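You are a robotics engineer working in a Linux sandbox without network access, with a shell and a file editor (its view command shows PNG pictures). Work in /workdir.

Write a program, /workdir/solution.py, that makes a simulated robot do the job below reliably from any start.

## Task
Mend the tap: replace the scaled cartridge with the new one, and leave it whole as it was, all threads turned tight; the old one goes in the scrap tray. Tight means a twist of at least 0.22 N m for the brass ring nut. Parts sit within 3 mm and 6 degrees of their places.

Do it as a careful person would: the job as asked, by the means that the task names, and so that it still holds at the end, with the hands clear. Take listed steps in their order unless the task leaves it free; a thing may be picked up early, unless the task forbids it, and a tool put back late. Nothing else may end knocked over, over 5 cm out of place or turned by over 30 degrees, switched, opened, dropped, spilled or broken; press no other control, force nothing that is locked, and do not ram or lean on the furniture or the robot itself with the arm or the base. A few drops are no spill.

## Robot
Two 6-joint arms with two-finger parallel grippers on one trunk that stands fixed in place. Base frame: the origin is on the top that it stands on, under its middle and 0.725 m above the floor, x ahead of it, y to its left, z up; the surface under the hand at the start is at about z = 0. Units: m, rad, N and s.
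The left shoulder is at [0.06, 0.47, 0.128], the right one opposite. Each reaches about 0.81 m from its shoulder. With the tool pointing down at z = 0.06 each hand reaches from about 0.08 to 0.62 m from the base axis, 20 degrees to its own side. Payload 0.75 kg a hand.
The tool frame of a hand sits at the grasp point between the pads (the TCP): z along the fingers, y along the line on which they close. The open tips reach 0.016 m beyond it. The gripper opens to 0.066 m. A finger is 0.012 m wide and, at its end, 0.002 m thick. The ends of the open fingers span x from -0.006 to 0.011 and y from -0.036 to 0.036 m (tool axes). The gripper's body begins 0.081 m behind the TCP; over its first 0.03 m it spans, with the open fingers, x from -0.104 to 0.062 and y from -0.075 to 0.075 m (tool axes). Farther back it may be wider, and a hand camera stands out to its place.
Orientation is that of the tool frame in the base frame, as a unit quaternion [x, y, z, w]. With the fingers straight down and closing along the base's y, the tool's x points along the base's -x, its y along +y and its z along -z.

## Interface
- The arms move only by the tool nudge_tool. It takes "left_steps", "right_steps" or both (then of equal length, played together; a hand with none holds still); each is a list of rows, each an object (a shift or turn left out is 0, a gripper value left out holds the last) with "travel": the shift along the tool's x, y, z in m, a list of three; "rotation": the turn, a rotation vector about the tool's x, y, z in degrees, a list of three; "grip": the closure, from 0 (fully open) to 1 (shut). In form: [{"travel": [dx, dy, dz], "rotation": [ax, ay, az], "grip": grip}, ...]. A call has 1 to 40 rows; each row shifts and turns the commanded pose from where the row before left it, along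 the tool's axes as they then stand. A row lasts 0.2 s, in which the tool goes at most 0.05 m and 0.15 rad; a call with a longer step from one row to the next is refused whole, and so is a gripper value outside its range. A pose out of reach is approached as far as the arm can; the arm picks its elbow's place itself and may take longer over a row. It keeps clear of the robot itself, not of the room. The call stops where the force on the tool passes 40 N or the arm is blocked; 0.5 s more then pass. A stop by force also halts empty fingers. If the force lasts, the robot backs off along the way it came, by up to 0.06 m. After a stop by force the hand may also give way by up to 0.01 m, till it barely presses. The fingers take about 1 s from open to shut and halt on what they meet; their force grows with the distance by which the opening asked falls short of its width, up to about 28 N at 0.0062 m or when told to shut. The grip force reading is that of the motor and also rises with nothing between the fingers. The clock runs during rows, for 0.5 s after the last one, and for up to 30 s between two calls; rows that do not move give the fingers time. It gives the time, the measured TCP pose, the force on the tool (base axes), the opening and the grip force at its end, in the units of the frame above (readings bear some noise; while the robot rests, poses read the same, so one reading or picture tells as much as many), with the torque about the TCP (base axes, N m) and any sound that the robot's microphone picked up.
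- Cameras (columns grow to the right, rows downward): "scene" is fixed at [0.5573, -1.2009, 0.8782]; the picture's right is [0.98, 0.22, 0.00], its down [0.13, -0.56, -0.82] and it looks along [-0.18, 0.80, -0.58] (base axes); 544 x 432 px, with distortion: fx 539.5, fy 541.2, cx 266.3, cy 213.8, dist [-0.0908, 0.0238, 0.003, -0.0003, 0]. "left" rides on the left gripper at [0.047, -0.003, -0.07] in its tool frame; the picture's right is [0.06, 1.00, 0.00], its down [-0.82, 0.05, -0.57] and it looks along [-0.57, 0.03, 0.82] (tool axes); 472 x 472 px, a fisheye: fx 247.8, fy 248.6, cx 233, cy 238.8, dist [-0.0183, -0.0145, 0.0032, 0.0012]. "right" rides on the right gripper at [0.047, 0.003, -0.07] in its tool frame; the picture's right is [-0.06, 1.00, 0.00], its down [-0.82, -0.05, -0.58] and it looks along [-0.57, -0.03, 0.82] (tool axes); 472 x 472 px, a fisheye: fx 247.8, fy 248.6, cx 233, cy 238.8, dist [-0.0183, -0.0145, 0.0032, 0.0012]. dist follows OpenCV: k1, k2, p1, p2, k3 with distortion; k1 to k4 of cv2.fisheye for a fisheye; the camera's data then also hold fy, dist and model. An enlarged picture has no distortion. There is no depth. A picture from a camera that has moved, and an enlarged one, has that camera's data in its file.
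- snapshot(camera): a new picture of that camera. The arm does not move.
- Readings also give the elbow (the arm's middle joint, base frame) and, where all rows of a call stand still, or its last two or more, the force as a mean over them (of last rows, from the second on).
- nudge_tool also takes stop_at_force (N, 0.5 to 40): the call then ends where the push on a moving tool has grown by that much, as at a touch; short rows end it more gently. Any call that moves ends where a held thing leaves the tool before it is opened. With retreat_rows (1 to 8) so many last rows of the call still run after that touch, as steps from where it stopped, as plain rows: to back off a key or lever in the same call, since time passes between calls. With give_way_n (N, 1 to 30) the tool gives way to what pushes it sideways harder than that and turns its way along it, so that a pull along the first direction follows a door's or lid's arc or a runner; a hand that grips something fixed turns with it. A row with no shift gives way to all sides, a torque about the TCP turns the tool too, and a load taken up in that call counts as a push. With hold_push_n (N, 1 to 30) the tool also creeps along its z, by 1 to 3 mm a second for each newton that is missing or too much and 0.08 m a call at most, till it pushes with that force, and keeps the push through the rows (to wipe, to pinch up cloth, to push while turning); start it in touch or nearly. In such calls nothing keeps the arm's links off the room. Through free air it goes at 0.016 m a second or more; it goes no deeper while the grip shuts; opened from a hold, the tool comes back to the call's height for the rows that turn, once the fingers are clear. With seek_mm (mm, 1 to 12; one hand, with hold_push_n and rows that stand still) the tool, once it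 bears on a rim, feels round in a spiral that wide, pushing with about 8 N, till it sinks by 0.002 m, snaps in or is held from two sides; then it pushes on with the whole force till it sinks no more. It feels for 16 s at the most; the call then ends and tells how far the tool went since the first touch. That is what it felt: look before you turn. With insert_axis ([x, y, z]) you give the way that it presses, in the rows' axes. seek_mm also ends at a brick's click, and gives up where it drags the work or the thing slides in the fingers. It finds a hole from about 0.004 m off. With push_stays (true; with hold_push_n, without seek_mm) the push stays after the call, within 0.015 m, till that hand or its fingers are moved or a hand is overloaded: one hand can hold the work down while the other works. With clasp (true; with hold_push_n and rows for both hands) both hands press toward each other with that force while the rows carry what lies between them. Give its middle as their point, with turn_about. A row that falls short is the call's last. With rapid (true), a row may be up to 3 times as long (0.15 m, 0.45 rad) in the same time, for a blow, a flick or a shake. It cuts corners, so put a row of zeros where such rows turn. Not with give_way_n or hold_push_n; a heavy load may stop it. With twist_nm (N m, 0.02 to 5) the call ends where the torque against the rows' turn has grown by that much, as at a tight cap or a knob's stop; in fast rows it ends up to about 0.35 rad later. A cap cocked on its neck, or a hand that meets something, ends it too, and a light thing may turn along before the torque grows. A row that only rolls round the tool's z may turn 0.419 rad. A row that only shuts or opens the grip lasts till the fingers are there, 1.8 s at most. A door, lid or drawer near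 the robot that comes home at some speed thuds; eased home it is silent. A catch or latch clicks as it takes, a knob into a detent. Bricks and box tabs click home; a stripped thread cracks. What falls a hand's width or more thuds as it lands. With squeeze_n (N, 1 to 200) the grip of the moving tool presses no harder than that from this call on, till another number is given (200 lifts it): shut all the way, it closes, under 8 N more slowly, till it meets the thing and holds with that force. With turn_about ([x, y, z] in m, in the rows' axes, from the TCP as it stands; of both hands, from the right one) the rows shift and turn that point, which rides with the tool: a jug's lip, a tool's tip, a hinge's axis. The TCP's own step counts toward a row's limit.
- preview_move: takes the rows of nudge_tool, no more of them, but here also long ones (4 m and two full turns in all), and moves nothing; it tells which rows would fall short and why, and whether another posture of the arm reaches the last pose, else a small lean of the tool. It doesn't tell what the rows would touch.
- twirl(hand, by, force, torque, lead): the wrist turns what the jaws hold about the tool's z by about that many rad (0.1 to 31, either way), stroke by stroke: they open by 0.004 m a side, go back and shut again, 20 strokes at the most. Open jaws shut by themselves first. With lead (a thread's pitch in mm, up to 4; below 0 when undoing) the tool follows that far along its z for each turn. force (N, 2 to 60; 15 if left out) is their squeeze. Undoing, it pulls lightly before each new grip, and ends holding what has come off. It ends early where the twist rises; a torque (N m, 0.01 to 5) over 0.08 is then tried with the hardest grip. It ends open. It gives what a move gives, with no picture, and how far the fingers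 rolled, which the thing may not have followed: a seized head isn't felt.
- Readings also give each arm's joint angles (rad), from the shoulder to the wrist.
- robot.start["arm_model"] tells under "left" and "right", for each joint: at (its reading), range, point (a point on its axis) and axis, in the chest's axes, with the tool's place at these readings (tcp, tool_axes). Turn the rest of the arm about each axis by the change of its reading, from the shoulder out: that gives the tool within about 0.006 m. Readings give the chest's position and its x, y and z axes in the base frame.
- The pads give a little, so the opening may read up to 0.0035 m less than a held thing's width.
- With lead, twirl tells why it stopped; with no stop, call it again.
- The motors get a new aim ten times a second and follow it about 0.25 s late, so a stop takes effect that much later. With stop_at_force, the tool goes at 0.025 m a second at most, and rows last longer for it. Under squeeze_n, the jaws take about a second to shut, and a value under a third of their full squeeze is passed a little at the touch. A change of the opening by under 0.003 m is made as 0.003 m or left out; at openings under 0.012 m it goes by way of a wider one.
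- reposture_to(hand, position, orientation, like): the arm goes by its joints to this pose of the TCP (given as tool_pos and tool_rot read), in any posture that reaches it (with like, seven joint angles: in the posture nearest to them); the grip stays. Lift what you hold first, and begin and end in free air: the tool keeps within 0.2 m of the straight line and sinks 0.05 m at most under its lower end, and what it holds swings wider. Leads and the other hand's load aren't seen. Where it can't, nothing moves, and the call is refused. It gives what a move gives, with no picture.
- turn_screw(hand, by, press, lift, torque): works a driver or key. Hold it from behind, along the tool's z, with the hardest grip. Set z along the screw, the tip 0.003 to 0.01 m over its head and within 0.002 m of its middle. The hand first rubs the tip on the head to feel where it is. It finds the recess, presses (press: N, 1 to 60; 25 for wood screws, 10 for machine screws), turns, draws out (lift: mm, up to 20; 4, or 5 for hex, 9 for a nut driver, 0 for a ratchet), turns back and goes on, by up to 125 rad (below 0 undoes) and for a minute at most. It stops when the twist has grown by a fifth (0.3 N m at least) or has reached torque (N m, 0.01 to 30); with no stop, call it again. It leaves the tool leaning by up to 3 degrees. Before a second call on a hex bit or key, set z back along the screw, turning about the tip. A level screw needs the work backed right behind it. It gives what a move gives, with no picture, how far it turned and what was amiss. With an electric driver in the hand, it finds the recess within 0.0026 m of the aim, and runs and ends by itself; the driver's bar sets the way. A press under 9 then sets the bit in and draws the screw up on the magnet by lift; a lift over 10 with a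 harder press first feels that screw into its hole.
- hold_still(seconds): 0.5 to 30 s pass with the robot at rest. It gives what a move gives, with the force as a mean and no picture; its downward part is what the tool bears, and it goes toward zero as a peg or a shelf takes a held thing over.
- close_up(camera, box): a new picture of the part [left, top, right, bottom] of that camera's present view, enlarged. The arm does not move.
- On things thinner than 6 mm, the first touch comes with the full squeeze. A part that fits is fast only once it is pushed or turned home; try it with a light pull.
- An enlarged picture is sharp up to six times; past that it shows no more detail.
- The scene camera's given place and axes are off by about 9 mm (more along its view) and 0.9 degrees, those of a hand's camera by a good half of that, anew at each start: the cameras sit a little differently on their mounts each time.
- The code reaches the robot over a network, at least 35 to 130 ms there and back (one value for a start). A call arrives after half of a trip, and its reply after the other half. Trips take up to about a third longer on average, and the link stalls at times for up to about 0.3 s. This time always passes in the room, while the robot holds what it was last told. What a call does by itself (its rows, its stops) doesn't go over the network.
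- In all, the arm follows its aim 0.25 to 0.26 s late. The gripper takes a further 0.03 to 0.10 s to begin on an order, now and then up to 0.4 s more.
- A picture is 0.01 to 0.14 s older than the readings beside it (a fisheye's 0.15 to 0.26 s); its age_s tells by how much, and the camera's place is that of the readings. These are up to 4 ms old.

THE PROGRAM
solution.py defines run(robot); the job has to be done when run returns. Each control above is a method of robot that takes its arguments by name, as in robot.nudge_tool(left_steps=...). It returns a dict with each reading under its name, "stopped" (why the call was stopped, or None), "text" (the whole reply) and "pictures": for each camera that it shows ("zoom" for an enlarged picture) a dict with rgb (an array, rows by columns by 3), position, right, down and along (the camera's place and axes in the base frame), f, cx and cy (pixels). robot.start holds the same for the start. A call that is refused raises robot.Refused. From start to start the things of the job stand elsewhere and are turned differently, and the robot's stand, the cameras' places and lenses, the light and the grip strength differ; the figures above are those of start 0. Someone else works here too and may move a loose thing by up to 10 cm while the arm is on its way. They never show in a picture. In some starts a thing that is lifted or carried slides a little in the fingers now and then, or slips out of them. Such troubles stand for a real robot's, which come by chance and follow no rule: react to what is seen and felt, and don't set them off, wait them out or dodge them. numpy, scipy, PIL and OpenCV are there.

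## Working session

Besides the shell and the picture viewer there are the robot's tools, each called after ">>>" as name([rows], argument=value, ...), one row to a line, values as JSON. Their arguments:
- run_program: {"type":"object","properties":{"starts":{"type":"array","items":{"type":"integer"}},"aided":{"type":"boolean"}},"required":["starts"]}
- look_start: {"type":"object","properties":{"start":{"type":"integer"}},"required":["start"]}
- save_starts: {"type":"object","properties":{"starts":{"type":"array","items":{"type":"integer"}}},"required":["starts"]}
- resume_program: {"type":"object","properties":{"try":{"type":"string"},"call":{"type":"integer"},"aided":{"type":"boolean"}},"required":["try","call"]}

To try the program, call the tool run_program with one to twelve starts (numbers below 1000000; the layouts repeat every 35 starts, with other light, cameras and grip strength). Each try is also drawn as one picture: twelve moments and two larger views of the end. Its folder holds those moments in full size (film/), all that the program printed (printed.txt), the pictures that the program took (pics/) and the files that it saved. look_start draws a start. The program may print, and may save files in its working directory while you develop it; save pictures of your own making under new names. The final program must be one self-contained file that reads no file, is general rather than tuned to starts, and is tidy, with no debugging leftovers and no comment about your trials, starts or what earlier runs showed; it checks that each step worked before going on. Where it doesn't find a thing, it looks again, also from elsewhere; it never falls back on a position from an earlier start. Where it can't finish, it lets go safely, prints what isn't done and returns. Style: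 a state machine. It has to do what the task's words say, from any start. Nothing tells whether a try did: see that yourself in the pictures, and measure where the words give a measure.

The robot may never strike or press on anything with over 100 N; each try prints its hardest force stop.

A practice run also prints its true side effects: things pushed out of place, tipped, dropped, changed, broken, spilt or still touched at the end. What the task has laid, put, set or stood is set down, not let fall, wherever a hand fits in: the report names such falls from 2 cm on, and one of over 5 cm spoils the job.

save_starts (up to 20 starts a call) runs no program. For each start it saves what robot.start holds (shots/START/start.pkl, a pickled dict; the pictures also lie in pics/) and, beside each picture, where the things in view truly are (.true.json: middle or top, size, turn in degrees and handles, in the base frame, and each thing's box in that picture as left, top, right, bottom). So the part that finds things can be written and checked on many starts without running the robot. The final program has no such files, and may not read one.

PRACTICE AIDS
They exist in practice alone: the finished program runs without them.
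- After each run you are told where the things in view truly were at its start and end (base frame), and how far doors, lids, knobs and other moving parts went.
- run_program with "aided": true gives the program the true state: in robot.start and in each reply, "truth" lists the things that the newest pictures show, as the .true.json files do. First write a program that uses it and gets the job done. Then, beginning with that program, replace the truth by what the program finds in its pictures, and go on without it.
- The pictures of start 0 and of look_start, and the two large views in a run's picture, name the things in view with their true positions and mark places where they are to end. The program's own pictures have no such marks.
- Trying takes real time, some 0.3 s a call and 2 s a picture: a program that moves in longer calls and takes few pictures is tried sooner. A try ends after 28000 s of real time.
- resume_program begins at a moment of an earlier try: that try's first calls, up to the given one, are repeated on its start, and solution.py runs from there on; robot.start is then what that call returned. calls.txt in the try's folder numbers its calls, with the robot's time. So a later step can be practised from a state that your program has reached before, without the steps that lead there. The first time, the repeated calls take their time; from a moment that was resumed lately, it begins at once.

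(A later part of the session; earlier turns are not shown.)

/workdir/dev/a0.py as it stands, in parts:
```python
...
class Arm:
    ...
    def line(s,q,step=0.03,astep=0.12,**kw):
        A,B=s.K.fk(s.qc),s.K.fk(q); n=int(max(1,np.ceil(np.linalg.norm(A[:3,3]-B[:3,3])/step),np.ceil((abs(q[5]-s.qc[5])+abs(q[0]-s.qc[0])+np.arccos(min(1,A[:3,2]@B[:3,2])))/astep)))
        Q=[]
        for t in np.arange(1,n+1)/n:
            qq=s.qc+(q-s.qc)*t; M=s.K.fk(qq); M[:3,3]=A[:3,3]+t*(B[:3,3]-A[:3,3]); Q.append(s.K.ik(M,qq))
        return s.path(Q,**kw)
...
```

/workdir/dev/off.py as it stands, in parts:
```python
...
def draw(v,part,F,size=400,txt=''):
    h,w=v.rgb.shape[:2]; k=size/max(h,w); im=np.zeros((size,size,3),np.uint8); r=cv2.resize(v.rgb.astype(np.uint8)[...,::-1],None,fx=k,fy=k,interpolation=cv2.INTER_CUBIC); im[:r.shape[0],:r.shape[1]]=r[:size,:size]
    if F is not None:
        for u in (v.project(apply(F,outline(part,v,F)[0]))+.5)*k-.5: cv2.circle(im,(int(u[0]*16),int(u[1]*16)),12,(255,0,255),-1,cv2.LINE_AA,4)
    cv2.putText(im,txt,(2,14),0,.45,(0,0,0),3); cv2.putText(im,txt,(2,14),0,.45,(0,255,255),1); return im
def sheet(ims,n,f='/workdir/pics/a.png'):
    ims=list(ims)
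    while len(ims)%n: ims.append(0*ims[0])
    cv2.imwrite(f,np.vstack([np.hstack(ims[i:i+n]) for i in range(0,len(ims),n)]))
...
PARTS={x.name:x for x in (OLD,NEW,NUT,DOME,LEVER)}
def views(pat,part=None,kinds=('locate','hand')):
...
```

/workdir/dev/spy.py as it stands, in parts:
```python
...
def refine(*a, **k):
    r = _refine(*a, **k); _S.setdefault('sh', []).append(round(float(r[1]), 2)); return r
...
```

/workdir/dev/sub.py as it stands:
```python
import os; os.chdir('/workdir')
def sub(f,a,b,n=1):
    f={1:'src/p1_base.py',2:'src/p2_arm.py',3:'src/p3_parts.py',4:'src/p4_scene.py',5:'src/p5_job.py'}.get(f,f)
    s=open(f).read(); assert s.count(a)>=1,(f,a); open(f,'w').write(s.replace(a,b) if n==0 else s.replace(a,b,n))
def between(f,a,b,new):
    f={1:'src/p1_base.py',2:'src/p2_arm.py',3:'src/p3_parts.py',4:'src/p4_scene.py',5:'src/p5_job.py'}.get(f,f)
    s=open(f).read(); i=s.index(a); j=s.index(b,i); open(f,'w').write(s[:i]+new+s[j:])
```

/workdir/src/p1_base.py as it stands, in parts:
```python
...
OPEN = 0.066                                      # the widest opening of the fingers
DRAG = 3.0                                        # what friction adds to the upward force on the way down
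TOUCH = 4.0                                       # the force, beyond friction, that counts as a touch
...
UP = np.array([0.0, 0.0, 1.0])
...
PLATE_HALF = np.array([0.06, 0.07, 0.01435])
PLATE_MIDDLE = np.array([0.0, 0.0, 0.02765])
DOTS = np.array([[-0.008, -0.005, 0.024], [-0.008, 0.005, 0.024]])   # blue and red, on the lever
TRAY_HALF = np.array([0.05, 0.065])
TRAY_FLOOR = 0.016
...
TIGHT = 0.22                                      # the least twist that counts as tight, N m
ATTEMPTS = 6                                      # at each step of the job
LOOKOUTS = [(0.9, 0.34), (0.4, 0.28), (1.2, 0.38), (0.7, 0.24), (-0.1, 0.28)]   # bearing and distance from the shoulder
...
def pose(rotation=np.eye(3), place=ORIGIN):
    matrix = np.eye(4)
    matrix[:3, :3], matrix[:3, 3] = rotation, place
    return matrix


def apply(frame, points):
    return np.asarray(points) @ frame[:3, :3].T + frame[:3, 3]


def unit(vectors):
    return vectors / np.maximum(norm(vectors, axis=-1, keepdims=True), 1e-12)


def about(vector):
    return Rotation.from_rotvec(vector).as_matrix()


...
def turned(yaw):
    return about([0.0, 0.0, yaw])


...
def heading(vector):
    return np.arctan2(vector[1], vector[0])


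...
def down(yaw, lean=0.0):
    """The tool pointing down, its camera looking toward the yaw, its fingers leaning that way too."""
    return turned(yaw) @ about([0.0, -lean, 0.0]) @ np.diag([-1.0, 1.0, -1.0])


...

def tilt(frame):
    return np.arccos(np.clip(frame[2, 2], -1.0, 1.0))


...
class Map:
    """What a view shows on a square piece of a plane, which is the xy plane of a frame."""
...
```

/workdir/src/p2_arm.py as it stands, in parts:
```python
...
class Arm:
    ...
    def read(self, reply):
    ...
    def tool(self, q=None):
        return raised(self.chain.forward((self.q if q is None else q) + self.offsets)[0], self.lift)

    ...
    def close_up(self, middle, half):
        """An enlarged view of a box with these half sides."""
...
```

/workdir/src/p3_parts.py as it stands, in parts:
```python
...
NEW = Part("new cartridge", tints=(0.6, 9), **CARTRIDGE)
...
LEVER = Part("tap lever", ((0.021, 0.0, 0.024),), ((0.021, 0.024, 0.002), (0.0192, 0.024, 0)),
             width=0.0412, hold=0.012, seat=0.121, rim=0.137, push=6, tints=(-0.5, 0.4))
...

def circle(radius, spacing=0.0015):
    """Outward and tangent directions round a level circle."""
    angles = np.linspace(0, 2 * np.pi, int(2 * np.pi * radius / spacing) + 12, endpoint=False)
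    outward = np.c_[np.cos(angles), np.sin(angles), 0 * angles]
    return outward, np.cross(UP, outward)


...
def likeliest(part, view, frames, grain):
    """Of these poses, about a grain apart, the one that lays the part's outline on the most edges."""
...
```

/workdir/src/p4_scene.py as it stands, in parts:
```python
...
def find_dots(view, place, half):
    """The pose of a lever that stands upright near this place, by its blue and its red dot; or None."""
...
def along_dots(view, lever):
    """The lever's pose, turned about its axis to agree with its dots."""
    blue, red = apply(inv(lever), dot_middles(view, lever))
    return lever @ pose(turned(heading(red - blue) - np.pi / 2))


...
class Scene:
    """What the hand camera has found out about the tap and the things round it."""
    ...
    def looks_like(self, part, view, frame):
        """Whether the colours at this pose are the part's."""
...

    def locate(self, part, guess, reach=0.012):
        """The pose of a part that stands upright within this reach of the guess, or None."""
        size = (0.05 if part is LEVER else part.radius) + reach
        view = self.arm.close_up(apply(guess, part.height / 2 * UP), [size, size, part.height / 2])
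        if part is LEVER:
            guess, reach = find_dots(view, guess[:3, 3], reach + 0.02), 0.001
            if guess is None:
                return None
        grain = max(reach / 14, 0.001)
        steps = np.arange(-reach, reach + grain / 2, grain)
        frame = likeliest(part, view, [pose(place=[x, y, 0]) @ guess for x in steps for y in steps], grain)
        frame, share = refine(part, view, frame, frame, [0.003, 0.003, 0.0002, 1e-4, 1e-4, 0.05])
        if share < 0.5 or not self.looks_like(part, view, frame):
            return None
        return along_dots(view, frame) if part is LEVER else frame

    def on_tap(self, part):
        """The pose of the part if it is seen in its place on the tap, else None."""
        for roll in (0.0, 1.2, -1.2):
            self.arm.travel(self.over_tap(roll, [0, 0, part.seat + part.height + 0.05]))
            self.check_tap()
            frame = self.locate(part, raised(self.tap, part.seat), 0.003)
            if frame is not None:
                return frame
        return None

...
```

```bash
cd /workdir && tools/sm 025 && tools/lg 025 27 170 | sed -n '/in_tray/,$p' | head -60; grep -h calib runs/025_*/log.txt
```

```text
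== 0 True grip 27.9 -45:50; 
361 TROUBLE the fingers did not get the new cartridge gap 0.0
376 TROUBLE the new cartridge was not where it had been gap 0.066
== 1 True grip 27.9 -50:56; 
599 SEEK -> [-0.1 -0 98.5]
== 2 True grip 32.8 -50:54; 
607 SEEK -> [-1.6 -1.8 109.9]
609 TROUBLE the chrome dome did not go in gap 0.0533
== 27 
238 TROUBLE stopped in row 8 (right hand): the held thing left the tool; the commanded pose is now t
269 TROUBLE the fingers slid off the nut gap 0.0
434 TROUBLE stopped in row 7 (right hand): the held thing left the tool; the commanded pose is now t
517 TROUBLE the new cartridge was not found gap 0.066
594 TROUBLE the new cartridge was not found gap 0.066
670 TROUBLE the new cartridge was not found gap 0.066
== 29 True grip 32.7 -48:53; 
== 3 True grip 33.1 -56:52; 
== 30 True grip 33.1 -45:52; 
== 31 True grip 32.7 -53:55; 
683 SEEK -> [0.7 0.1 121.7]
== 32 True grip 33.3 -48:54; 
461 SEEK -> [-1.8 -0.9 102.7]
641 SEEK -> [-2.4 -1.4 97.7]
715 SEEK -> [-1.7 -0.9 121.7]
725 TROUBLE the tap is not where it was gap 0.0659
== 33 True grip 32.2 -53:44; 
== 34 True grip 32.9 -54:52; 
456 SEEK -> [0.1 0.1 101.5]
== 9 True grip 26.0 -41:48; 
410 in_tray True
415 locate new cartridge [87.8 132.6 11.1] [0.68] err [-1.6 -1.7 -1.4] tilt 0/0
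433 hand new cartridge [23.5 0 58.8] d [-2.3 0 1.6] [-0 -1.7 0 ] [0.74, 0.72, 0.6] 0.0107 err [-0.2 0.1 -2.2] tilt 1/2
434 STOP stopped in row 7 (right hand): the held thing left the tool
434 HEARD thud fz -3.9
434 TROUBLE stopped in row 7 (right hand): the held thing left the tool; the commanded pose is now the measured one gap 0.0
440 tap True [71 76 71 76] [0.1 -0.2] 0.0 err [-0.2 0.4]
443 locate new cartridge None [0.25] TRUE at [128.6 105.1 29 ] tilt 90
446 locate new cartridge None [0.35] TRUE at [128.6 105.1 29 ] tilt 90
447 locate new cartridge None [0.42] TRUE at [128.6 105.1 29 ] tilt 90
450 locate new cartridge None [0.2] TRUE at [128.6 105.1 29 ] tilt 90
451 locate new cartridge None [0.45] TRUE at [128.6 105.1 29 ] tilt 90
454 locate new cartridge None [0.24] TRUE at [128.6 105.1 29 ] tilt 90
457 locate new cartridge None [0.15] TRUE at [128.6 105.1 29 ] tilt 90
460 locate new cartridge None [0.24] TRUE at [128.6 105.1 29 ] tilt 90
463 locate new cartridge None [0.29] TRUE at [128.6 105.1 29 ] tilt 90
464 locate new cartridge None [0.29] TRUE at [128.6 105.1 29 ] tilt 90
465 locate new cartridge None [0.29] TRUE at [128.6 105.1 29 ] tilt 90
468 locate new cartridge None [0.18] TRUE at [128.6 105.1 29 ] tilt 90
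469 locate new cartridge None [0.29] TRUE at [128.6 105.1 29 ] tilt 90
470 locate new cartridge None [0.32] TRUE at [128.6 105.1 29 ] tilt 90
471 locate new cartridge None [0.38] TRUE at [128.6 105.1 29 ] tilt 90
474 locate new cartridge None [0.19] TRUE at [128.6 105.1 29 ] tilt 90
477 locate new cartridge None [0.0] TRUE at [128.6 105.1 29 ] tilt 90
480 locate new cartridge None [0.03] TRUE at [128.6 105.1 29 ] tilt 90
481 locate new cartridge None [0.22] TRUE at [128.6 105.1 29 ] tilt 90
482 locate new cartridge None [0.22] TRUE at [128.6 105.1 29 ] tilt 90
485 locate new cartridge None [0.21] TRUE at [128.6 105.1 29 ] tilt 90
486 locate new cartridge None [0.29] TRUE at [128.6 105.1 29 ] tilt 90
487 locate new cartridge None [0.29] TRUE at [128.6 105.1 29 ] tilt 90
488 locate new cartridge None [0.29] TRUE at [128.6 105.1 29 ] tilt 90
491 locate new cartridge None [0.42] TRUE at [128.6 105.1 29 ] tilt 90
492 locate new cartridge None [0.28] TRUE at [128.6 105.1 29 ] tilt 90
499 locate new cartridge None [0.29] TRUE at [128.6 105.1 29 ] tilt 90
502 locate new cartridge None [0.0] TRUE at [128.6 105.1 29 ] tilt 90
505 locate new cartridge None [0.22] TRUE at [128.6 105.1 29 ] tilt 90
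506 locate new cartridge None [0.19] TRUE at [128.6 105.1 29 ] tilt 90
509 locate new cartridge None [0.31] TRUE at [128.6 105.1 29 ] tilt 90
510 locate new cartridge None [0.26] TRUE at [128.6 105.1 29 ] tilt 90
511 locate new cartridge None [0.24] TRUE at [128.6 105.1 29 ] tilt 90
512 locate new cartridge None [0.26] TRUE at [128.6 105.1 29 ] tilt 90
515 locate new cartridge None [0.23] TRUE at [128.6 105.1 29 ] tilt 90
516 locate new cartridge None [0.31] TRUE at [128.6 105.1 29 ] tilt 90
517 locate new cartridge None [0.28] TRUE at [128.6 105.1 29 ] tilt 90
517 TROUBLE the new cartridge was not found gap 0.066
523 tap True [70 76 70 76] [0 -0.1] -0.0 err [-0.3 0.5]
525 tap True [46 54 46 54] [-0.3 -0.3] 0.0 err [-0.5 0.3]
526 locate new cartridge None [0.63] TRUE at [129 105.2 29 ] tilt 90
529 tap True [44 76 44 76] [-0.4 -0.6] 0.0 err [-0.7 0 ]
530 locate new cartridge None [0.61] TRUE at [129.1 105.5 29 ] tilt 90
533 tap True [64 59 64 59] [-0.2 -0.7] 0.0 err [-0.5 -0.1]
534 locate new cartridge None [0.78] TRUE at [128.9 105.5 29 ] tilt 90
537 locate new cartridge None [0.29] TRUE at [128.9 105.5 29 ] tilt 90
540 locate new cartridge None [0.31] TRUE at [128.9 105.5 29 ] tilt 90
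541 locate new cartridge None [0.34] TRUE at [128.9 105.5 29 ] tilt 90
542 locate new cartridge None [0.28] TRUE at [128.9 105.5 29 ] tilt 90
545 locate new cartridge None [0.21] TRUE at [128.9 105.5 29 ] tilt 90
546 locate new cartridge None [0.43] TRUE at [128.9 105.5 29 ] tilt 90
547 locate new cartridge None [0.37] TRUE at [128.9 105.5 29 ] tilt 90
548 locate new cartridge None [0.38] TRUE at [128.9 105.5 29 ] tilt 90
25 calib [ 423.8 -317.1] -90.7 lift -0.7 [ 0.2 -0.4 -0.7  2.  -1.3] [0.5 5.1 0.6]
25 calib [ 313.3 -235.2] -35.4 lift -1.8 [ 0.1 -0.6  2.5 -0.5  0.7] [-4.1 -0.3 -1. ]
25 calib [ 283.9 -221.6] -92.1 lift 0.3 [-0.1  0.3  0.6  0.1  0.8] [-7.8  1.5 -0.6]
26 calib [231.6 -33.5] -92.6 lift 1.5 [ 0.3  0.1  1.1 -3.7  0.2] [-4.3  2.5 10.5]
25 calib [ 291.9 -184.5] -43.8 lift -1.8 [ 0.2 -0.5 -2.2  2.1 -4.1] [-0.9 -2.8 -6.7]
25 calib [ 342.9 -258.6] -29.9 lift -2.5 [-0.4  0.1  3.   0.5  3.9] [-1.1 -0.7  3.2]
25 calib [ 380.8 -270.9] -22.7 lift -1.8 [ 0.2 -0.5 -1.4 -2.6  0.2] [-13.4  -0.1   8.4]
25 calib [ 347.3 -289.2] -13.4 lift -1.7 [-0.1 -0.2  2.4 -1.   2.6] [ 1.9  2.7 -3.4]
25 calib [ 311.6 -135.3] -72.8 lift -0.9 [ 0.1 -0.2 -3.1 -2.8 -4. ] [-1.7  6.3  7.6]
25 calib [ 388.4 -343.8] -67.6 lift -2.2 [ 0.  -0.2 -3.4  2.1  3.1] [-4.9  1.9 11.6]
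25 calib [ 297.3 -159. ] -116.2 lift -0.8 [ 0.1 -0.1  0.6 -2.7  3.2] [ -1.1  -1.4 -10.8]
25 calib [ 291.  -261.8] -103.7 lift -1.5 [ 0.2 -0.3 -2.7 -0.9 -0.2] [ 2.7 -1.5  1.4]
```

```bash
cd /workdir && tools/lg 025 27 170 | sed -n '1,/in_tray/p' | grep -v " tap True" | tail -32; tools/tr 025 27 428 436
```

```text
29 tray [-48.8 200.8] [1.8 -1.9]
30 locate new cartridge [89.5 131.9 12 ] [0.68] err [0.3 -1 -0.5] tilt 0/0
70 HEARD pop fz -6.2
71 pull tap lever True fz -24.6 side 9
73 hand tap lever [2.7 0.3 21.1] d [-0.1 0.3 1 ] [-0.1 0.3 0.9] [0.94, 0.93, 0.94] 0.0411 err [0.3 0.8 -0.5] tilt 1/1
76 hand tap lever [2.8 -0 20.9] d [0.1 -0.3 -0.2] [-0.1 0.6 -0.1] [0.84, 0.84, 0.55] 0.0411 err [-1.2 -0.3 0.3] tilt 0/1
92 touch tip [-11.4 -159.6 11.6] fz 15.21
97 locate tap lever [-12.7 -161.3 11.6] yaw 63.1 [0.59] err [-1.6 -0.7 -0.4] tilt 0/0
122 HEARD pop fz -3.8
129 pull chrome dome True fz -13.8 side 7
131 hand chrome dome [2.2 0.2 18.4] d [0.2 0.2 -0.3] [0 -2.4 -0 ] [0.9, 0.91, 0.9] 0.0536 err [-0.1 -0.8 0.3] tilt 2/0
134 hand chrome dome [2.1 0.6 18.5] d [-0.1 0.4 0.1] [0.1 -0.1 0 ] [0.9, 0.65, 0.48] 0.0536 err [-1.3 -0.8 -0.3] tilt 1/1
150 touch tip [87.7 -147.6 11.9] fz 11.69
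156 locate chrome dome [88 -147.5 11.3] [0.75] err [-1.4 -1.3 -1.2] tilt 0/0
237 pull brass ring nut True fz -4.7 side 7
238 STOP stopped in row 8 (right hand): the held thing left the tool
238 TROUBLE stopped in row 8 (right hand): the held thing left the tool; the commanded pose is now the measured one gap 0.0
247 locate brass ring nut [3.4 -2.8 103.6] [0.75] err [-0.4 -1.5 -2.4] tilt 0/8
269 STOP stopped in row 13 (right hand): the held thing left the tool
269 TROUBLE the fingers slid off the nut gap 0.0
279 locate brass ring nut [0.1 -0.4 103.3] [0.91] err [-0.1 -1 0.3] tilt 0/0
307 pull brass ring nut True fz -3.8 side 9
309 hand brass ring nut [-0.1 0.1 21.1] d [0.3 0.1 1.1] [-0 -0.8 0 ] [0.67, 0.73, 0.76] 0.0486 err [0.3 -0.8 -0.9] tilt 2/1
312 hand brass ring nut [0.2 -0 20.9] d [0.2 -0.1 -0.2] [0.1 0.2 0 ] [0.76, 0.72, 0.76] 0.0486 err [-0.7 -1.3 -0.3] tilt 0/0
328 touch tip [43.4 -247.2 11.6] fz 19.03
333 locate brass ring nut [42.3 -248 11.9] [0.91] err [-1.9 -1.2 -0.1] tilt 0/0
374 pull scaled cartridge True fz -17.3 side 8
376 hand scaled cartridge [35 0.1 55.5] d [2.2 0.1 1.7] [0.1 2.7 -0 ] [0.57, 0.64, 0.52] 0.0109 err [0 0.6 0.7] tilt 1/1
379 hand scaled cartridge [38.1 0.4 58.6] d [3 0.4 3.1] [-0.1 -0.1 0.1] [0.45, 0.55, 0.63] 0.0109 err [-0.5 0.1 0.9] tilt 1/1
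397 touch tip [-48.2 205.2 16.9] fz 8.57
409 locate scaled cartridge [-50.2 202.2 15.8] [0.89] err [-0.7 -0.7 -0.7] tilt 0/0
410 in_tray True
428 descen/steer 158.1 -30.0 71.9 F 2 -1 4 tz8 r1 g40.8
429 descen/steer 158.0 -30.0 69.5 F 3 -0 3 tz-2 r1 g40.8
430 descen/steer 157.9 -30.0 67.7 F 1 -0 3 tz-7 r1 g40.8
431 close_/open_t 157.8 -30.0 66.7 F 1 -0 3 tz-6 r1 g10.7
432 pick_u/move 153.2 -30.3 82.4 F -1 0 -5 tz-13 r0 g10.7
433 close_up
434 travel/move 132.8 -30.6 210.7 F -9 -0 -4 tz-3 r0 g0.0
435 let_go/open_t 132.0 -30.1 210.4 F -5 0 -2 tz-4 r0 g29.9
436 let_go/move 95.6 -31.3 264.2 F 14 -0 5 tz-4 r0 g29.9
```

```bash
cd /workdir && tools/lg 025 0 170 | awk '$1>=340 && $1<=400' ; echo; tools/lg 025 2 170 | awk '$1>=575 && $1<=660';  echo; tools/lg 025 32 170 | awk '$1>=430' | grep -v "tap True"
```

```text
344 locate new cartridge [-136.6 201.5 11.5] [0.8] err [-1.9 -1.4 -1 ] tilt 0/0
361 TROUBLE the fingers did not get the new cartridge gap 0.0
368 tap True [63 76 63 76] [-0.4 -0.1] -0.0 err [0.3 -0.1]
372 locate new cartridge None [0.0] TRUE at [-165.7 262.1 44 ] tilt 0
375 locate new cartridge None [0.15] TRUE at [-165.7 262.1 44 ] tilt 0
376 locate new cartridge [-167.8 261.1 11.8] [0.73] err [-2.1 -1 -0.7] tilt 0/0
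376 TROUBLE the new cartridge was not where it had been gap 0.066
382 tap True [63 76 63 76] [-0.2 -0.1] -0.0 err [0.5 -0.1]
386 locate new cartridge [-168.2 260.9 11.5] [0.84] err [-2.3 -1.1 -1 ] tilt 0/0

586 hand chrome dome [1 0.1 17.2] d [-0.2 0.1 -1.1] [-0.1 -2.4 -0 ] [0.85, 0.81, 0.66] 0.0533 err [0 0.2 1.4] tilt 1/1
590 hand chrome dome [1.2 -0.2 17 ] d [0.2 -0.3 -0.2] [-0 0.1 -0 ] [0.74, 0.74, 0.74] 0.0533 err [-0.4 -1 1.5] tilt 1/2
591 tap True [33 44 33 44] [-2.3 0.3] 0.0 err [-1.6 0.4]
604 touch tip [0.2 0.9 114.5] fz 7.22
607 SEEK -> [-1.6 -1.8 109.9]
608 touch tip [-1.3 -1.5 109.8] fz 13.93
609 hand chrome dome [-0.2 -0.2 15.6] d [-1.3 0.1 -1.3] [0 -11.3 0 ] [0.58, 0.67, 0.53] 0.0533 err [-0.4 -0.5 0.3] tilt 12/8
609 TROUBLE the chrome dome did not go in gap 0.0533
629 pull chrome dome True fz -5.9 side 6
632 tap True [35 40 35 40] [-1.1 -0.6] 0.0 err [-0.4 -0.5]
635 hand chrome dome [-0.1 0.1 15.1] d [0.1 0.3 -0.6] [0.1 0.8 0 ] [0.61, 0.62, 0.56] 0.0533 err [0.1 0.5 0.6] tilt 0/3
636 tap True [30 38 30 38] [-1.1 -0.3] -0.1 err [-0.4 -0.1]
660 touch tip [0.6 0.6 98.9] fz 10.58

430 hand brass ring nut [2.1 -0.4 17.8] d [0 -0.4 -0.1] [0.1 -0.7 0 ] [0.83, 0.82, 0.83] 0.0473 err [0.3 -1.1 -1.1] tilt 1/1
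434 hand brass ring nut [1.8 -0.8 18 ] d [-0.4 -0.4 0.2] [0.1 -0.7 0 ] [0.8, 0.82, 0.78] 0.0473 err [1.2 -1.1 -0.5] tilt 1/0
459 touch tip [1.6 1.5 108.7] fz 7.53
461 STOP stopped in row 10 (right hand): it sank and bears again, or is held from two sides
461 SEEK -> [-1.8 -0.9 102.7]
464 touch tip [-1.8 -0.8 102.5] fz 11.78
465 hand brass ring nut [1.7 -0.9 17 ] d [-0.1 -0.1 -1 ] [0.1 -0.2 0 ] [0.74, 0.72, 0.72] 0.0473 err [0.3 -0.9 0.7] tilt 2/0
472 locate brass ring nut [-1.3 -0.6 103.5] [0.84] err [0.5 -0.9 0.5] tilt 0/0
558 STOP stopped in row 16 (right hand): the torque grew by the amount asked
581 TIGHT True foot 99.0 grip 33.3 gap 0.0473 154:8 153:8 154:6 -146:-7 -146:-6 -146:-5 -49:-7 -48:54
591 locate chrome dome [-24.5 -159.4 11.8] [0.78] err [0.1 -1.3 -0.7] tilt 0/0
608 hand chrome dome [1.7 -0.4 18.6] d [-0.1 -0.4 0.1] [0 -2.8 -0 ] [0.85, 0.84, 0.32] 0.0543 err [-0.1 -0.8 0.1] tilt 1/1
612 hand chrome dome [2 -1.2 18.6] d [0.3 -0.8 0.1] [-0.1 0.3 -0 ] [0.9, 0.9, 0.9] 0.0543 err [0.9 -1.7 0.7] tilt 1/1
639 touch tip [-0.2 0.3 112.9] fz 8.53
641 STOP stopped in row 10 (right hand): it sank and bears again, or is held from two sides
641 SEEK -> [-2.4 -1.4 97.7]
644 touch tip [-1.4 -0.9 97.6] fz 9.33
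645 hand chrome dome [1.7 -1.6 18.2] d [-0.3 -0.4 -0.5] [0.1 -0.6 0 ] [0.65, 0.61, 0.61] 0.0532 err [0.7 -2.4 -0.5] tilt 2/1
653 locate chrome dome [0.7 -0.3 97.7] [0.77] err [0.5 -0.1 -0.8] tilt 0/0
665 touch tip [0.8 1.4 122.4] fz 8.24
670 HEARD snap fz 16.2
676 locate chrome dome [0.5 -0.4 97.2] [0.81] err [0.3 -0.7 -0.3] tilt 0/0
681 locate tap lever [-120.9 -124 11.3] yaw 28.7 [0.85] err [0.5 -1.3 -0.7] tilt 0/0
698 hand tap lever [1.2 -0.8 20.3] d [0.1 -0.8 0.2] [-0.1 0.7 0.7] [0.95, 0.95, 0.95] 0.041 err [0.2 -0.7 -1 ] tilt 2/1
702 hand tap lever [1.5 -0.8 20.1] d [0.3 -0.1 -0.2] [-0 0.3 -0.2] [0.84, 0.84, 0.84] 0.041 err [0 -2.1 0.3] tilt 1/1
713 touch tip [0.3 -0.2 137.2] fz 7.78
715 STOP stopped in row 10 (right hand): it sank and bears again, or is held from two sides
715 SEEK -> [-1.7 -0.9 121.7]
717 touch tip [-1.6 -0.8 121.5] fz 10.34
718 hand tap lever [1.6 -0.7 19.4] d [0 0.1 -0.7] [-0.1 0.7 -0.5] [0.88, 0.88, 0.88] 0.041 err [0.6 -2.1 0.5] tilt 0/1
725 tap False [0 76 46 76] [1.5 -0.4] 0.1 err [1.7 -0.6]
725 TROUBLE the tap is not where it was gap 0.0659
734 locate tap lever [1.1 -0.6 121.5] yaw -0.2 [0.81] err [1.1 -0.8 -0.5] tilt 0/0
744 touch tip [0.4 0.1 147.2] fz 8.03
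751 HEARD snap fz 22.0
757 locate tap lever [0.6 -0.8 121.1] yaw 0.1 [0.76] err [0.8 -1.3 0.1] tilt 0/0
758 end cpu 8 drag [1.5 2.8 3.3]
```

```bash
cd /workdir && cat tools/vw dev/ev.py; tools/vw 025 27:443,446,447,450,451,454; python - <<'E'
import pickle
s=pickle.load(open('shots/0/start.pkl','rb'))
m=s['arm_model']['right']
for k in m: print(k,m[k])
E
```

```text
#!/usr/bin/env python
# vw RUN START:n,n,n START:n ... -> pics/a.png
import sys
exec(open('/workdir/dev/off.py').read())
ims=[]
for a in sys.argv[2:]:
    s,ns=a.split(':'); V=pickle.load(open(f'/workdir/runs/{sys.argv[1]}_start{s}/views.pkl','rb'))
    for n in map(int,ns.split(',')):
        d=min(V,key=lambda d:abs(d['n']-n)); p=dict(d['pic']); p['rgb']=cv2.imdecode(p['rgb'],1)
        v=mk(p,d['tool']@d['mount'],d['tool'],d['gap']); part={x.name:x for x in (OLD,NEW,NUT,DOME,LEVER)}.get(d['part'])
        F=d.get('res'); F=d['guess'] if F is None else F
        if F is not None and d['kind']=='hand': F=d['tool']@F
        ims.append(draw(v,part,F if part else None,330,f"{s}:{d['n']} {d['kind']}"))
sheet(ims,min(4,len(ims)))
# offline evaluation of locate / in_hand on saved views
import sys
exec(open('/workdir/dev/off.py').read()); exec(open('/workdir/src/p4_scene.py').read())
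from multiprocessing import Pool
_r=refine; SH=[]
def refine(*a,**k):
    r=_r(*a,**k); SH.append(r[1]); return r
def one(run):
    out=[]
    for d in views(run):
        if not d['true'] or d['true'][2]>8: continue
        part=PARTS[d['part']]; mid=[-.027*(part is LEVER),0,part.height/2]
        if norm(apply(d['G'],mid)-d['true'][0])>.015: continue
        arm=types.SimpleNamespace(close_up=lambda *a:d['v'],tool=lambda:d['tool'],part=part,grasp=d['guess']); s=Scene(arm); s.grey=d['grey']; s.tap=d['tap']; SH.clear()
        if d['kind']=='hand': F=s.in_hand(); F=None if F is None else d['tool']@F
        else: F=s.locate(part,d['G'],.003 if d['G'][2,3]>.06 else .012)
        e=[np.nan]*5 if F is None else [*((apply(F,mid)-d['true'][0])*1000@turned(yaw_of(d['tool']))),np.degrees(tilt(F))-d['true'][2],np.degrees(wrap(yaw_of(F)-np.radians(d['true'][1]+90)-yaw_of(d['W'])))*(part is LEVER)]
        out.append((part.name,d['kind'],d['id'],max(SH+[0]),e))
    return out
if __name__=='__main__':
    runs=[f.split('/')[-1] for p in sys.argv[1:] for f in glob.glob('/workdir/runs/'+p+'*')]
    R=sum(Pool(8).map(one,runs),[])
    for k in sorted({r[:2] for r in R}):
        X=[r for r in R if r[:2]==k]; E=np.array([r[4] for r in X]); sh=[r[3] for r in X]
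        np.set_printoptions(precision=1); print(k[0][:6],k[1][0],len(X),'m',np.nanmean(E,0),'s',np.nanstd(E,0),'max',np.nanmax(abs(E),0),'sh %.2f %.2f'%(min(sh),np.median(sh)),[r[2] for r in X if np.isnan(r[4][0])][:4])
at [0.63024, -0.14277, 0.0, 1.2973, 0.00122, 2.00661, 0.62814]
range [[-3.05433, 3.05433], [-1.81514, 1.22173], [0.0, 0.0], [0.03491, 3.10669], [-3.05433, 3.05433], [-1.8326, 2.19911], [-3.05433, 3.05433]]
point [[0.06, -0.47, -0.048], [0.06, -0.47, 0.0], [0.06, -0.47, 0.0], [0.0731, -0.4604, 0.3055], [0.2209, -0.3526, 0.3863], [0.2948, -0.2987, 0.4268], [0.2931, -0.2998, 0.322]]
axis [[0.0, 0.0, 1.0], [-0.5893, 0.8079, 0.0], [0.0, 0.0, 0.0], [-0.5893, 0.8079, 0.0], [0.7389, 0.539, 0.4044], [-0.5897, 0.8076, 0.0011], [-0.0164, -0.0106, -0.9998]]
slides [False, False, False, False, False, False, False]
tcp [0.2916, -0.3008, 0.2271]
tool_axes [[-0.9999, -0.0016, 0.0156], [-0.0018, 0.9999, -0.0106], [-0.0156, -0.0106, -0.9998]]
```

View /workdir/pics/a.png

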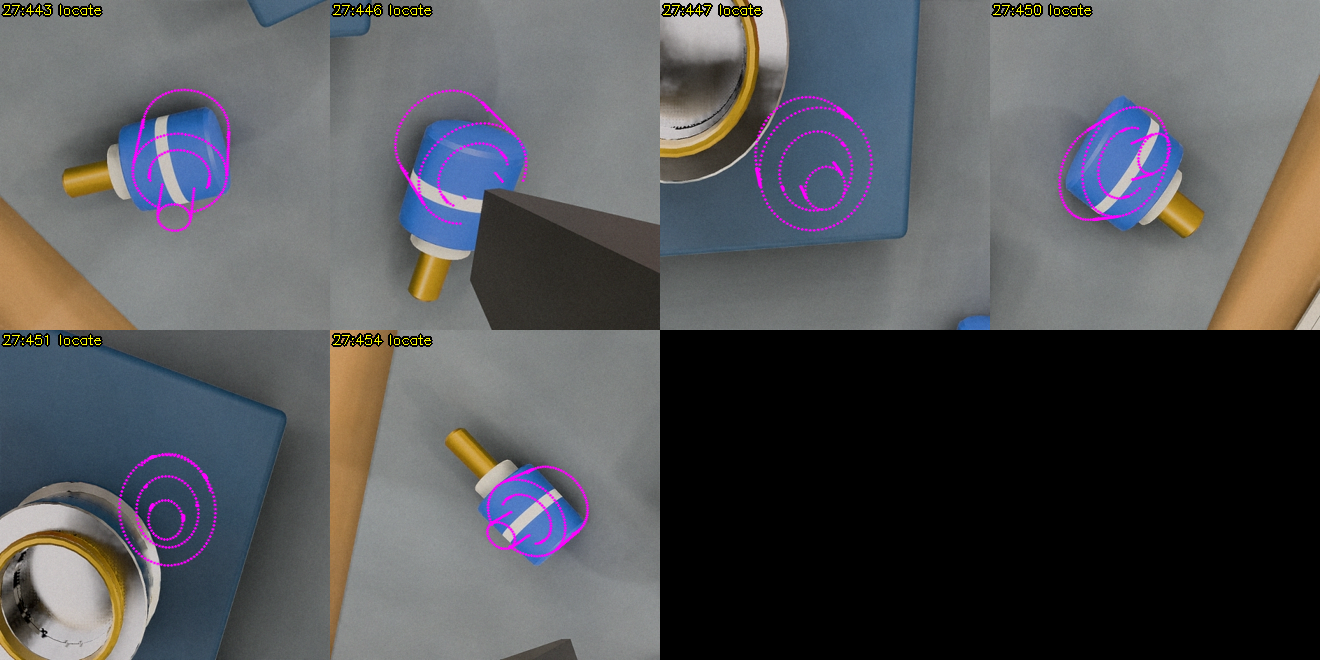

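View /workdir/runs/025_start27/film.png

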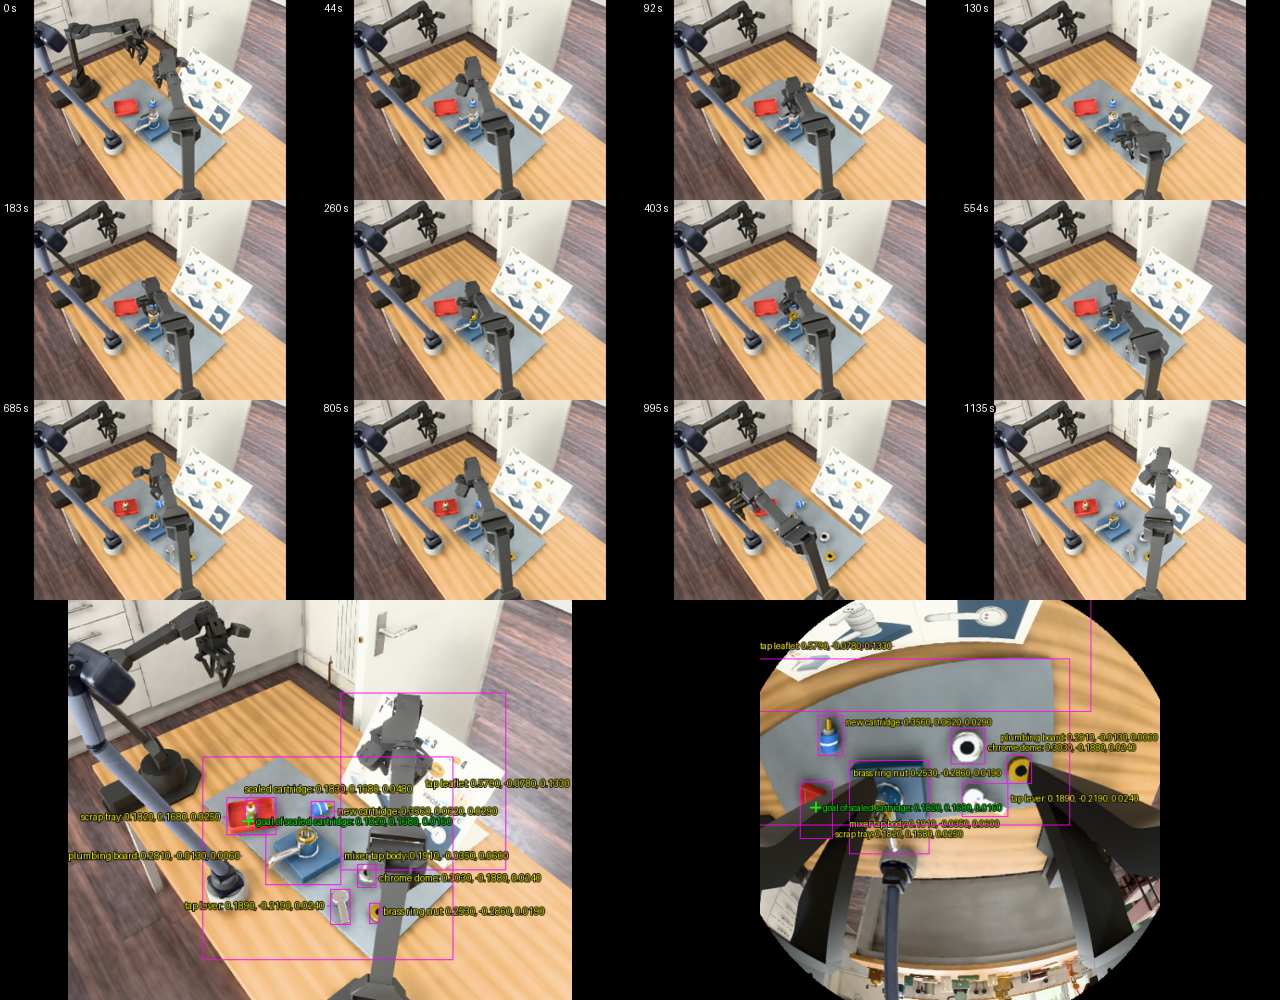

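```bash
cd /workdir && cp -r src src_025 && cat dev/off.py
python - <<'E'
exec(open('dev/sub.py').read())
# ---- base
sub(1,'''def tilt(frame):
    return np.arccos(np.clip(frame[2, 2], -1.0, 1.0))
''','''def lean_of(tool):
    """The tool's lean, as down() takes it."""
    return np.arctan2(-tool[2, 0], -tool[2, 2])


def upright(frame):
    return frame[2, 2] > 0.7
''')
sub(1,'''PLATE_MIDDLE = np.array([0.0, 0.0, 0.02765])
''','''PLATE_MIDDLE = np.array([0.0, 0.0, 0.02765])
PLATE_TOP = PLATE_MIDDLE[2] + PLATE_HALF[2]
''')
sub(1,'''ATTEMPTS = 6 ''','''ATTEMPTS = 6 ''')
sub(1,'''DRAG = 3.0 ''','''LEANS = np.arange(0.0, 0.91, 0.15)                # with which the fingers may take a part
DRAG = 3.0 ''')
# ---- parts
sub(3,'''def circle(radius''','''def on_side(part, yaw):
    """The pose of a cartridge whose body lies on the origin, its foot toward the yaw."""
    rotation = turned(yaw) @ about([0.0, -np.pi / 2, 0.0])
    return pose(rotation, part.radius * (UP - rotation[:, 2]))


def circle(radius''')
# ---- scene
between(4,'    def locate(self','    def on_tap(','''    def match(self, part, view, guess, reach):
        """The part's pose within this reach of the guess, and the share of its outline that the view confirms."""
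        grain = max(reach / 14, 0.001)
        steps = np.arange(-reach, reach + grain / 2, grain)
        frame = likeliest(part, view, [pose(place=[x, y, 0]) @ guess for x in steps for y in steps], grain)
        axes = pose(place=apply(frame, part.height / 2 * UP))
        frame, share = refine(part, view, frame, axes, [0.003, 0.003, 0.0002, 1e-4, 1e-4, 0.05])
        return frame, share * self.looks_like(part, view, frame)

    def locate(self, part, guess, reach=0.012, toppled=False):
        """The pose of a part that rests within this reach of the guess, or None. It may have toppled there."""
        size = (0.05 if part is LEVER or toppled or not upright(guess) else part.radius) + reach
        view = self.arm.close_up(apply(guess, part.height / 2 * UP), [size, size, part.height / 2])
        if part is LEVER:
            guess, reach = find_dots(view, guess[:3, 3], reach + 0.02), 0.001
            if guess is None:
                return None
        guesses = [guess] + [guess @ on_side(part, yaw) for yaw in np.arange(0, 2 * np.pi, 0.2) if toppled]
        frame, share = max((self.match(part, view, guess, reach) for guess in guesses), key=lambda pair: pair[1])
        if share < 0.5:
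            return None
        return along_dots(view, frame) if part is LEVER else frame

''')
E
cat > dev/t12.py <<'E'
exec(open('/workdir/dev/off.py').read()); exec(open('/workdir/src/p4_scene.py').read())
import time
from multiprocessing import Pool
D=[d for d in views('025_start27') if d['kind']=='locate' and d['n']>440 and d['G'][2,3]<.03][:48]
def one(k):
    d=D[k]; part=PARTS[d['part']]
    arm=types.SimpleNamespace(close_up=lambda *a:d['v']); s=Scene(arm); s.grey=d['grey']; s.tap=d['tap']; t=time.process_time()
    R=[s.match(part,d['v'],g,.02) for g in [d['G']]+[d['G']@on_side(part,y) for y in np.arange(0,2*np.pi,.2)]]
    F,sh=max(R,key=lambda r:r[1])
    return F,f"{d['n']} {sh:.2f} {np.round(sorted([r[1] for r in R])[-5:],2)} {((apply(F,[0,0,.0315])-d['true'][0])*1000).round(1)} {np.degrees(heading(F[:,2])):.0f} t{time.process_time()-t:.1f}"
R=Pool(8).map(one,range(len(D)))
for r in R: print(r[1])
sheet([draw(d['v'],NEW,r[0],220,str(d['n'])) for d,r in list(zip(D,R))[:24]],6)
E
python dev/t12.py
```

```text
exec(open('/workdir/src/p1_base.py').read()); exec(open('/workdir/src/p3_parts.py').read())
import pickle,json,types
np.set_printoptions(precision=2,suppress=True,linewidth=200)
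def mk(pic,cam,tool,gap): return View(pic,types.SimpleNamespace(q=None,part=None,grasp=None,gap=gap,tool=lambda:tool,mount=inv(tool)@cam))
def draw(v,part,F,size=400,txt=''):
    h,w=v.rgb.shape[:2]; k=size/max(h,w); im=np.zeros((size,size,3),np.uint8); r=cv2.resize(v.rgb.astype(np.uint8)[...,::-1],None,fx=k,fy=k,interpolation=cv2.INTER_CUBIC); im[:r.shape[0],:r.shape[1]]=r[:size,:size]
    if F is not None:
        for u in (v.project(apply(F,outline(part,v,F)[0]))+.5)*k-.5: cv2.circle(im,(int(u[0]*16),int(u[1]*16)),12,(255,0,255),-1,cv2.LINE_AA,4)
    cv2.putText(im,txt,(2,14),0,.45,(0,0,0),3); cv2.putText(im,txt,(2,14),0,.45,(0,255,255),1); return im
def sheet(ims,n,f='/workdir/pics/a.png'):
    ims=list(ims)
    while len(ims)%n: ims.append(0*ims[0])
    cv2.imwrite(f,np.vstack([np.hstack(ims[i:i+n]) for i in range(0,len(ims),n)]))
import glob
PARTS={x.name:x for x in (OLD,NEW,NUT,DOME,LEVER)}
def views(pat,part=None,kinds=('locate','hand')):
    for f in sorted(glob.glob(f'/workdir/runs/{pat}/views.pkl')):
        for d in pickle.load(open(f,'rb')):
            if d['kind'] in kinds and (part is None or d['part']==part.name):
                p=dict(d['pic']); p['rgb']=cv2.imdecode(p['rgb'],1); d['id']=f.split('/')[-2].replace('_start','/')+':%d'%d['n']
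                d['v']=mk(p,d['tool']@d['mount'],d['tool'],d['gap']); F=d.get('res')
                d['F']=None if F is None else d['tool']@F if d['kind']=='hand' else F
                if d['guess'] is not None: d['G']=d['tool']@d['guess'] if d['kind']=='hand' else d['guess']
                yield d
443 0.52 [0.33 0.34 0.45 0.49 0.52] [ 0.3 -1.7  0.4] -17 t1.6
446 0.46 [0.34 0.36 0.43 0.45 0.46] [ 0.8 -0.7  0.4] -17 t1.4
447 0.00 [0. 0. 0. 0. 0.] [-112.3  -82.1   14.5] 117 t1.6
450 0.43 [0.23 0.24 0.29 0.39 0.43] [-26.8   6.5   0.3] 165 t1.5
451 0.00 [0. 0. 0. 0. 0.] [-122.   -90.6   14.5] 140 t1.6
454 0.41 [0.3  0.3  0.3  0.37 0.41] [ 0.7 -1.5  0.4] -9 t1.5
457 0.46 [0.25 0.27 0.29 0.31 0.46] [ 1.4 -1.   0.5] -18 t1.4
460 0.61 [0.35 0.4  0.48 0.53 0.61] [ 0.2 -1.9  0.4] -17 t1.6
463 0.00 [0. 0. 0. 0. 0.] [-131.8  -71.9   14.5] -91 t1.6
464 0.62 [0.41 0.45 0.55 0.55 0.62] [ 0.5 -0.4  0.3] -16 t1.2
465 0.00 [0. 0. 0. 0. 0.] [-109.4  -76.5   14.5] 65 t1.6
468 0.39 [0.24 0.26 0.31 0.38 0.39] [-0.4 -3.3  0.3] -20 t1.5
469 0.46 [0.34 0.35 0.37 0.38 0.46] [ 322.6 -462.5    0.5] -66 t1.1
470 0.00 [0. 0. 0. 0. 0.] [-135.2  -79.7   14.5] -86 t1.6
471 0.00 [0. 0. 0. 0. 0.] [-124.7  -87.8   14.5] 165 t1.6
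474 0.43 [0.25 0.29 0.31 0.33 0.43] [-27.    6.2   0.3] 165 t1.5
477 0.00 [0. 0. 0. 0. 0.] [-17.9  -1.9  14.5] 0 t0.7
480 0.00 [0. 0. 0. 0. 0.] [-46.  -18.9  14.5] 174 t0.6
481 0.21 [0.   0.   0.   0.   0.21] [-199.3  -65.6    0.5] 13 t1.5
482 0.22 [0.   0.   0.   0.   0.22] [-180.6 -109.     0.5] 83 t1.5
485 0.59 [0.38 0.42 0.43 0.54 0.59] [ 0.1 -1.1  0.3] -17 t1.6
486 0.41 [0.   0.   0.3  0.35 0.41] [-180.4  -84.1    0.5] -88 t1.6
487 0.54 [0.24 0.29 0.35 0.52 0.54] [-184.8 -138.4    0.5] -97 t1.3
488 0.64 [0.41 0.44 0.45 0.57 0.64] [-0.3 -1.1  0.4] -16 t1.5
491 0.52 [0.43 0.43 0.45 0.5  0.52] [-162.6  -79.5    0.5] 2 t1.3
492 0.28 [0.   0.   0.23 0.23 0.28] [-195.6 -137.6    0.5] -7 t1.6
499 0.00 [0. 0. 0. 0. 0.] [-144.7  -61.1   14.4] -155 t1.6
502 0.00 [0. 0. 0. 0. 0.] [ -77.  -154.5   14.5] 0 t0.7
505 0.23 [0.   0.   0.   0.17 0.23] [ -75.3 -154.4    0.5] -6 t1.5
506 0.19 [0.   0.   0.   0.16 0.19] [-73.3 -99.3   0.6] -7 t1.5
509 0.59 [0.42 0.48 0.52 0.54 0.59] [ 1.1 -1.1  0.2] -16 t1.6
510 0.30 [0.   0.   0.28 0.28 0.3 ] [-74.7 -96.7   0.5] -19 t1.6
511 0.41 [0.   0.28 0.29 0.31 0.41] [ -85.2 -160.1    0.5] -132 t1.4
512 0.24 [0.   0.   0.   0.24 0.24] [-73.5 -94.7   0.5] 4 t1.6
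515 0.44 [0.31 0.34 0.35 0.41 0.44] [ 1.4 -0.3  0.3] -18 t1.6
516 0.34 [0.   0.   0.29 0.31 0.34] [ -78.1 -156.     0.5] 2 t1.6
517 0.24 [0.   0.   0.   0.   0.24] [ -74.1 -105.6    0.5] -7 t1.4
537 0.57 [0.39 0.4  0.47 0.49 0.57] [ 0.4 -1.1  0.2] -16 t1.5
540 0.63 [0.39 0.43 0.5  0.51 0.63] [ 0.9 -0.2  0.3] -16 t1.3
541 0.00 [0. 0. 0. 0. 0.] [-126.5  -74.    14.5] -43 t1.6
542 0.00 [0. 0. 0. 0. 0.] [-106.2  -76.6   14.5] -174 t1.6
545 0.33 [0.25 0.26 0.28 0.31 0.33] [-24.9   5.7   0.4] 165 t1.4
546 0.00 [0. 0. 0. 0. 0.] [-121.9  -88.    14.5] -30 t1.6
547 0.00 [0. 0. 0. 0. 0.] [-134.2  -79.    14.5] -8 t1.5
548 0.45 [0.34 0.34 0.35 0.39 0.45] [ 321.3 -459.7    0.5] -54 t1.0
551 0.44 [0.28 0.3  0.31 0.34 0.44] [-26.9   5.8   0.3] 165 t1.4
554 0.00 [0. 0. 0. 0. 0.] [-16.8  -5.2  14.5] 0 t0.7
557 0.00 [0. 0. 0. 0. 0.] [-22.8   0.8  14.5] 0 t0.6
```

View /workdir/pics/a.png

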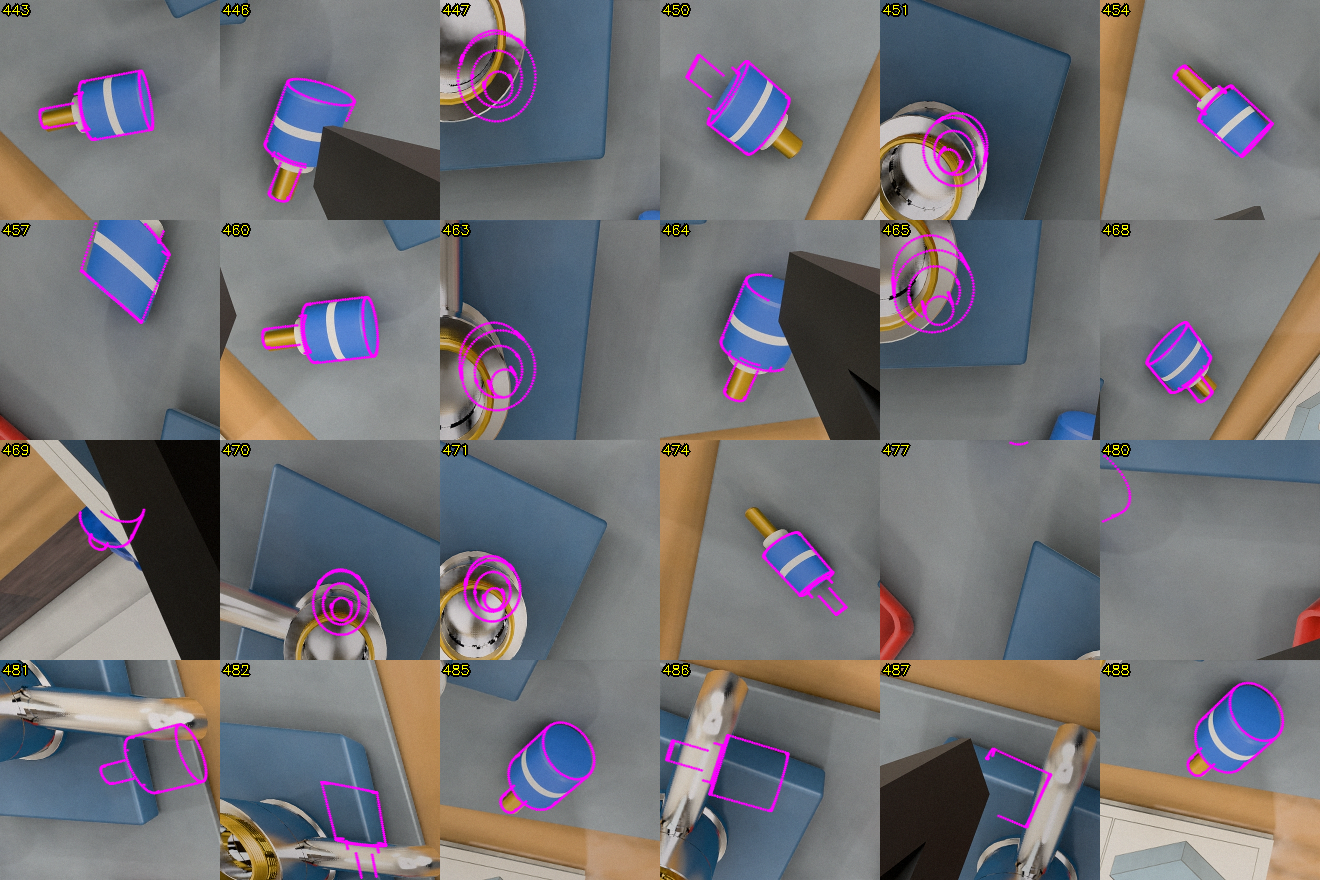

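```bash
cd /workdir && cat > dev/t13.py <<'E'
exec(open('/workdir/dev/off.py').read()); exec(open('/workdir/src/p4_scene.py').read())
D=[d for d in views('025_start27') if d['n'] in (443,450,460,485)]
ims=[]
for d in D:
    s=Scene(None); s.grey=d['grey']; s.tap=d['tap']
    F,sh=s.match(NEW,d['v'],d['G']@on_side(NEW,np.radians(180-16)),.02)
    eye=apply(inv(F),d['v'].pose[:3,3]); n=unit(eye*[1,1,0]); P=F@pose(np.c_[UP,np.cross(n,UP),n],[0,0,.032])
    m=Map(d['v'],P,.04,.000125); im=np.ascontiguousarray(m.rgb.astype(np.uint8)[...,::-1])[120:-120]
    for z in range(-5,71,5): cv2.line(im,(int((z+8)*8),0),(int((z+8)*8),400),(0,255,255) if z%10==0 else (90,90,90),1); cv2.putText(im,str(z),(int((z+8)*8)+2,12),0,.4,(0,0,0))
    for y in range(-20,21,5): cv2.line(im,(0,200+y*8),(640,200+y*8),(0,255,255) if y%10==0 else (90,90,90),1)
    ims.append(im); print(d['n'],eye*1000)
sheet(ims,2)
E
python dev/t13.py
```

```text
443 [286.12 161.58 -55.4 ]
450 [279.36  72.63 -56.98]
460 [281.84 172.03 -81.28]
485 [ 281.29  176.17 -318.79]
```

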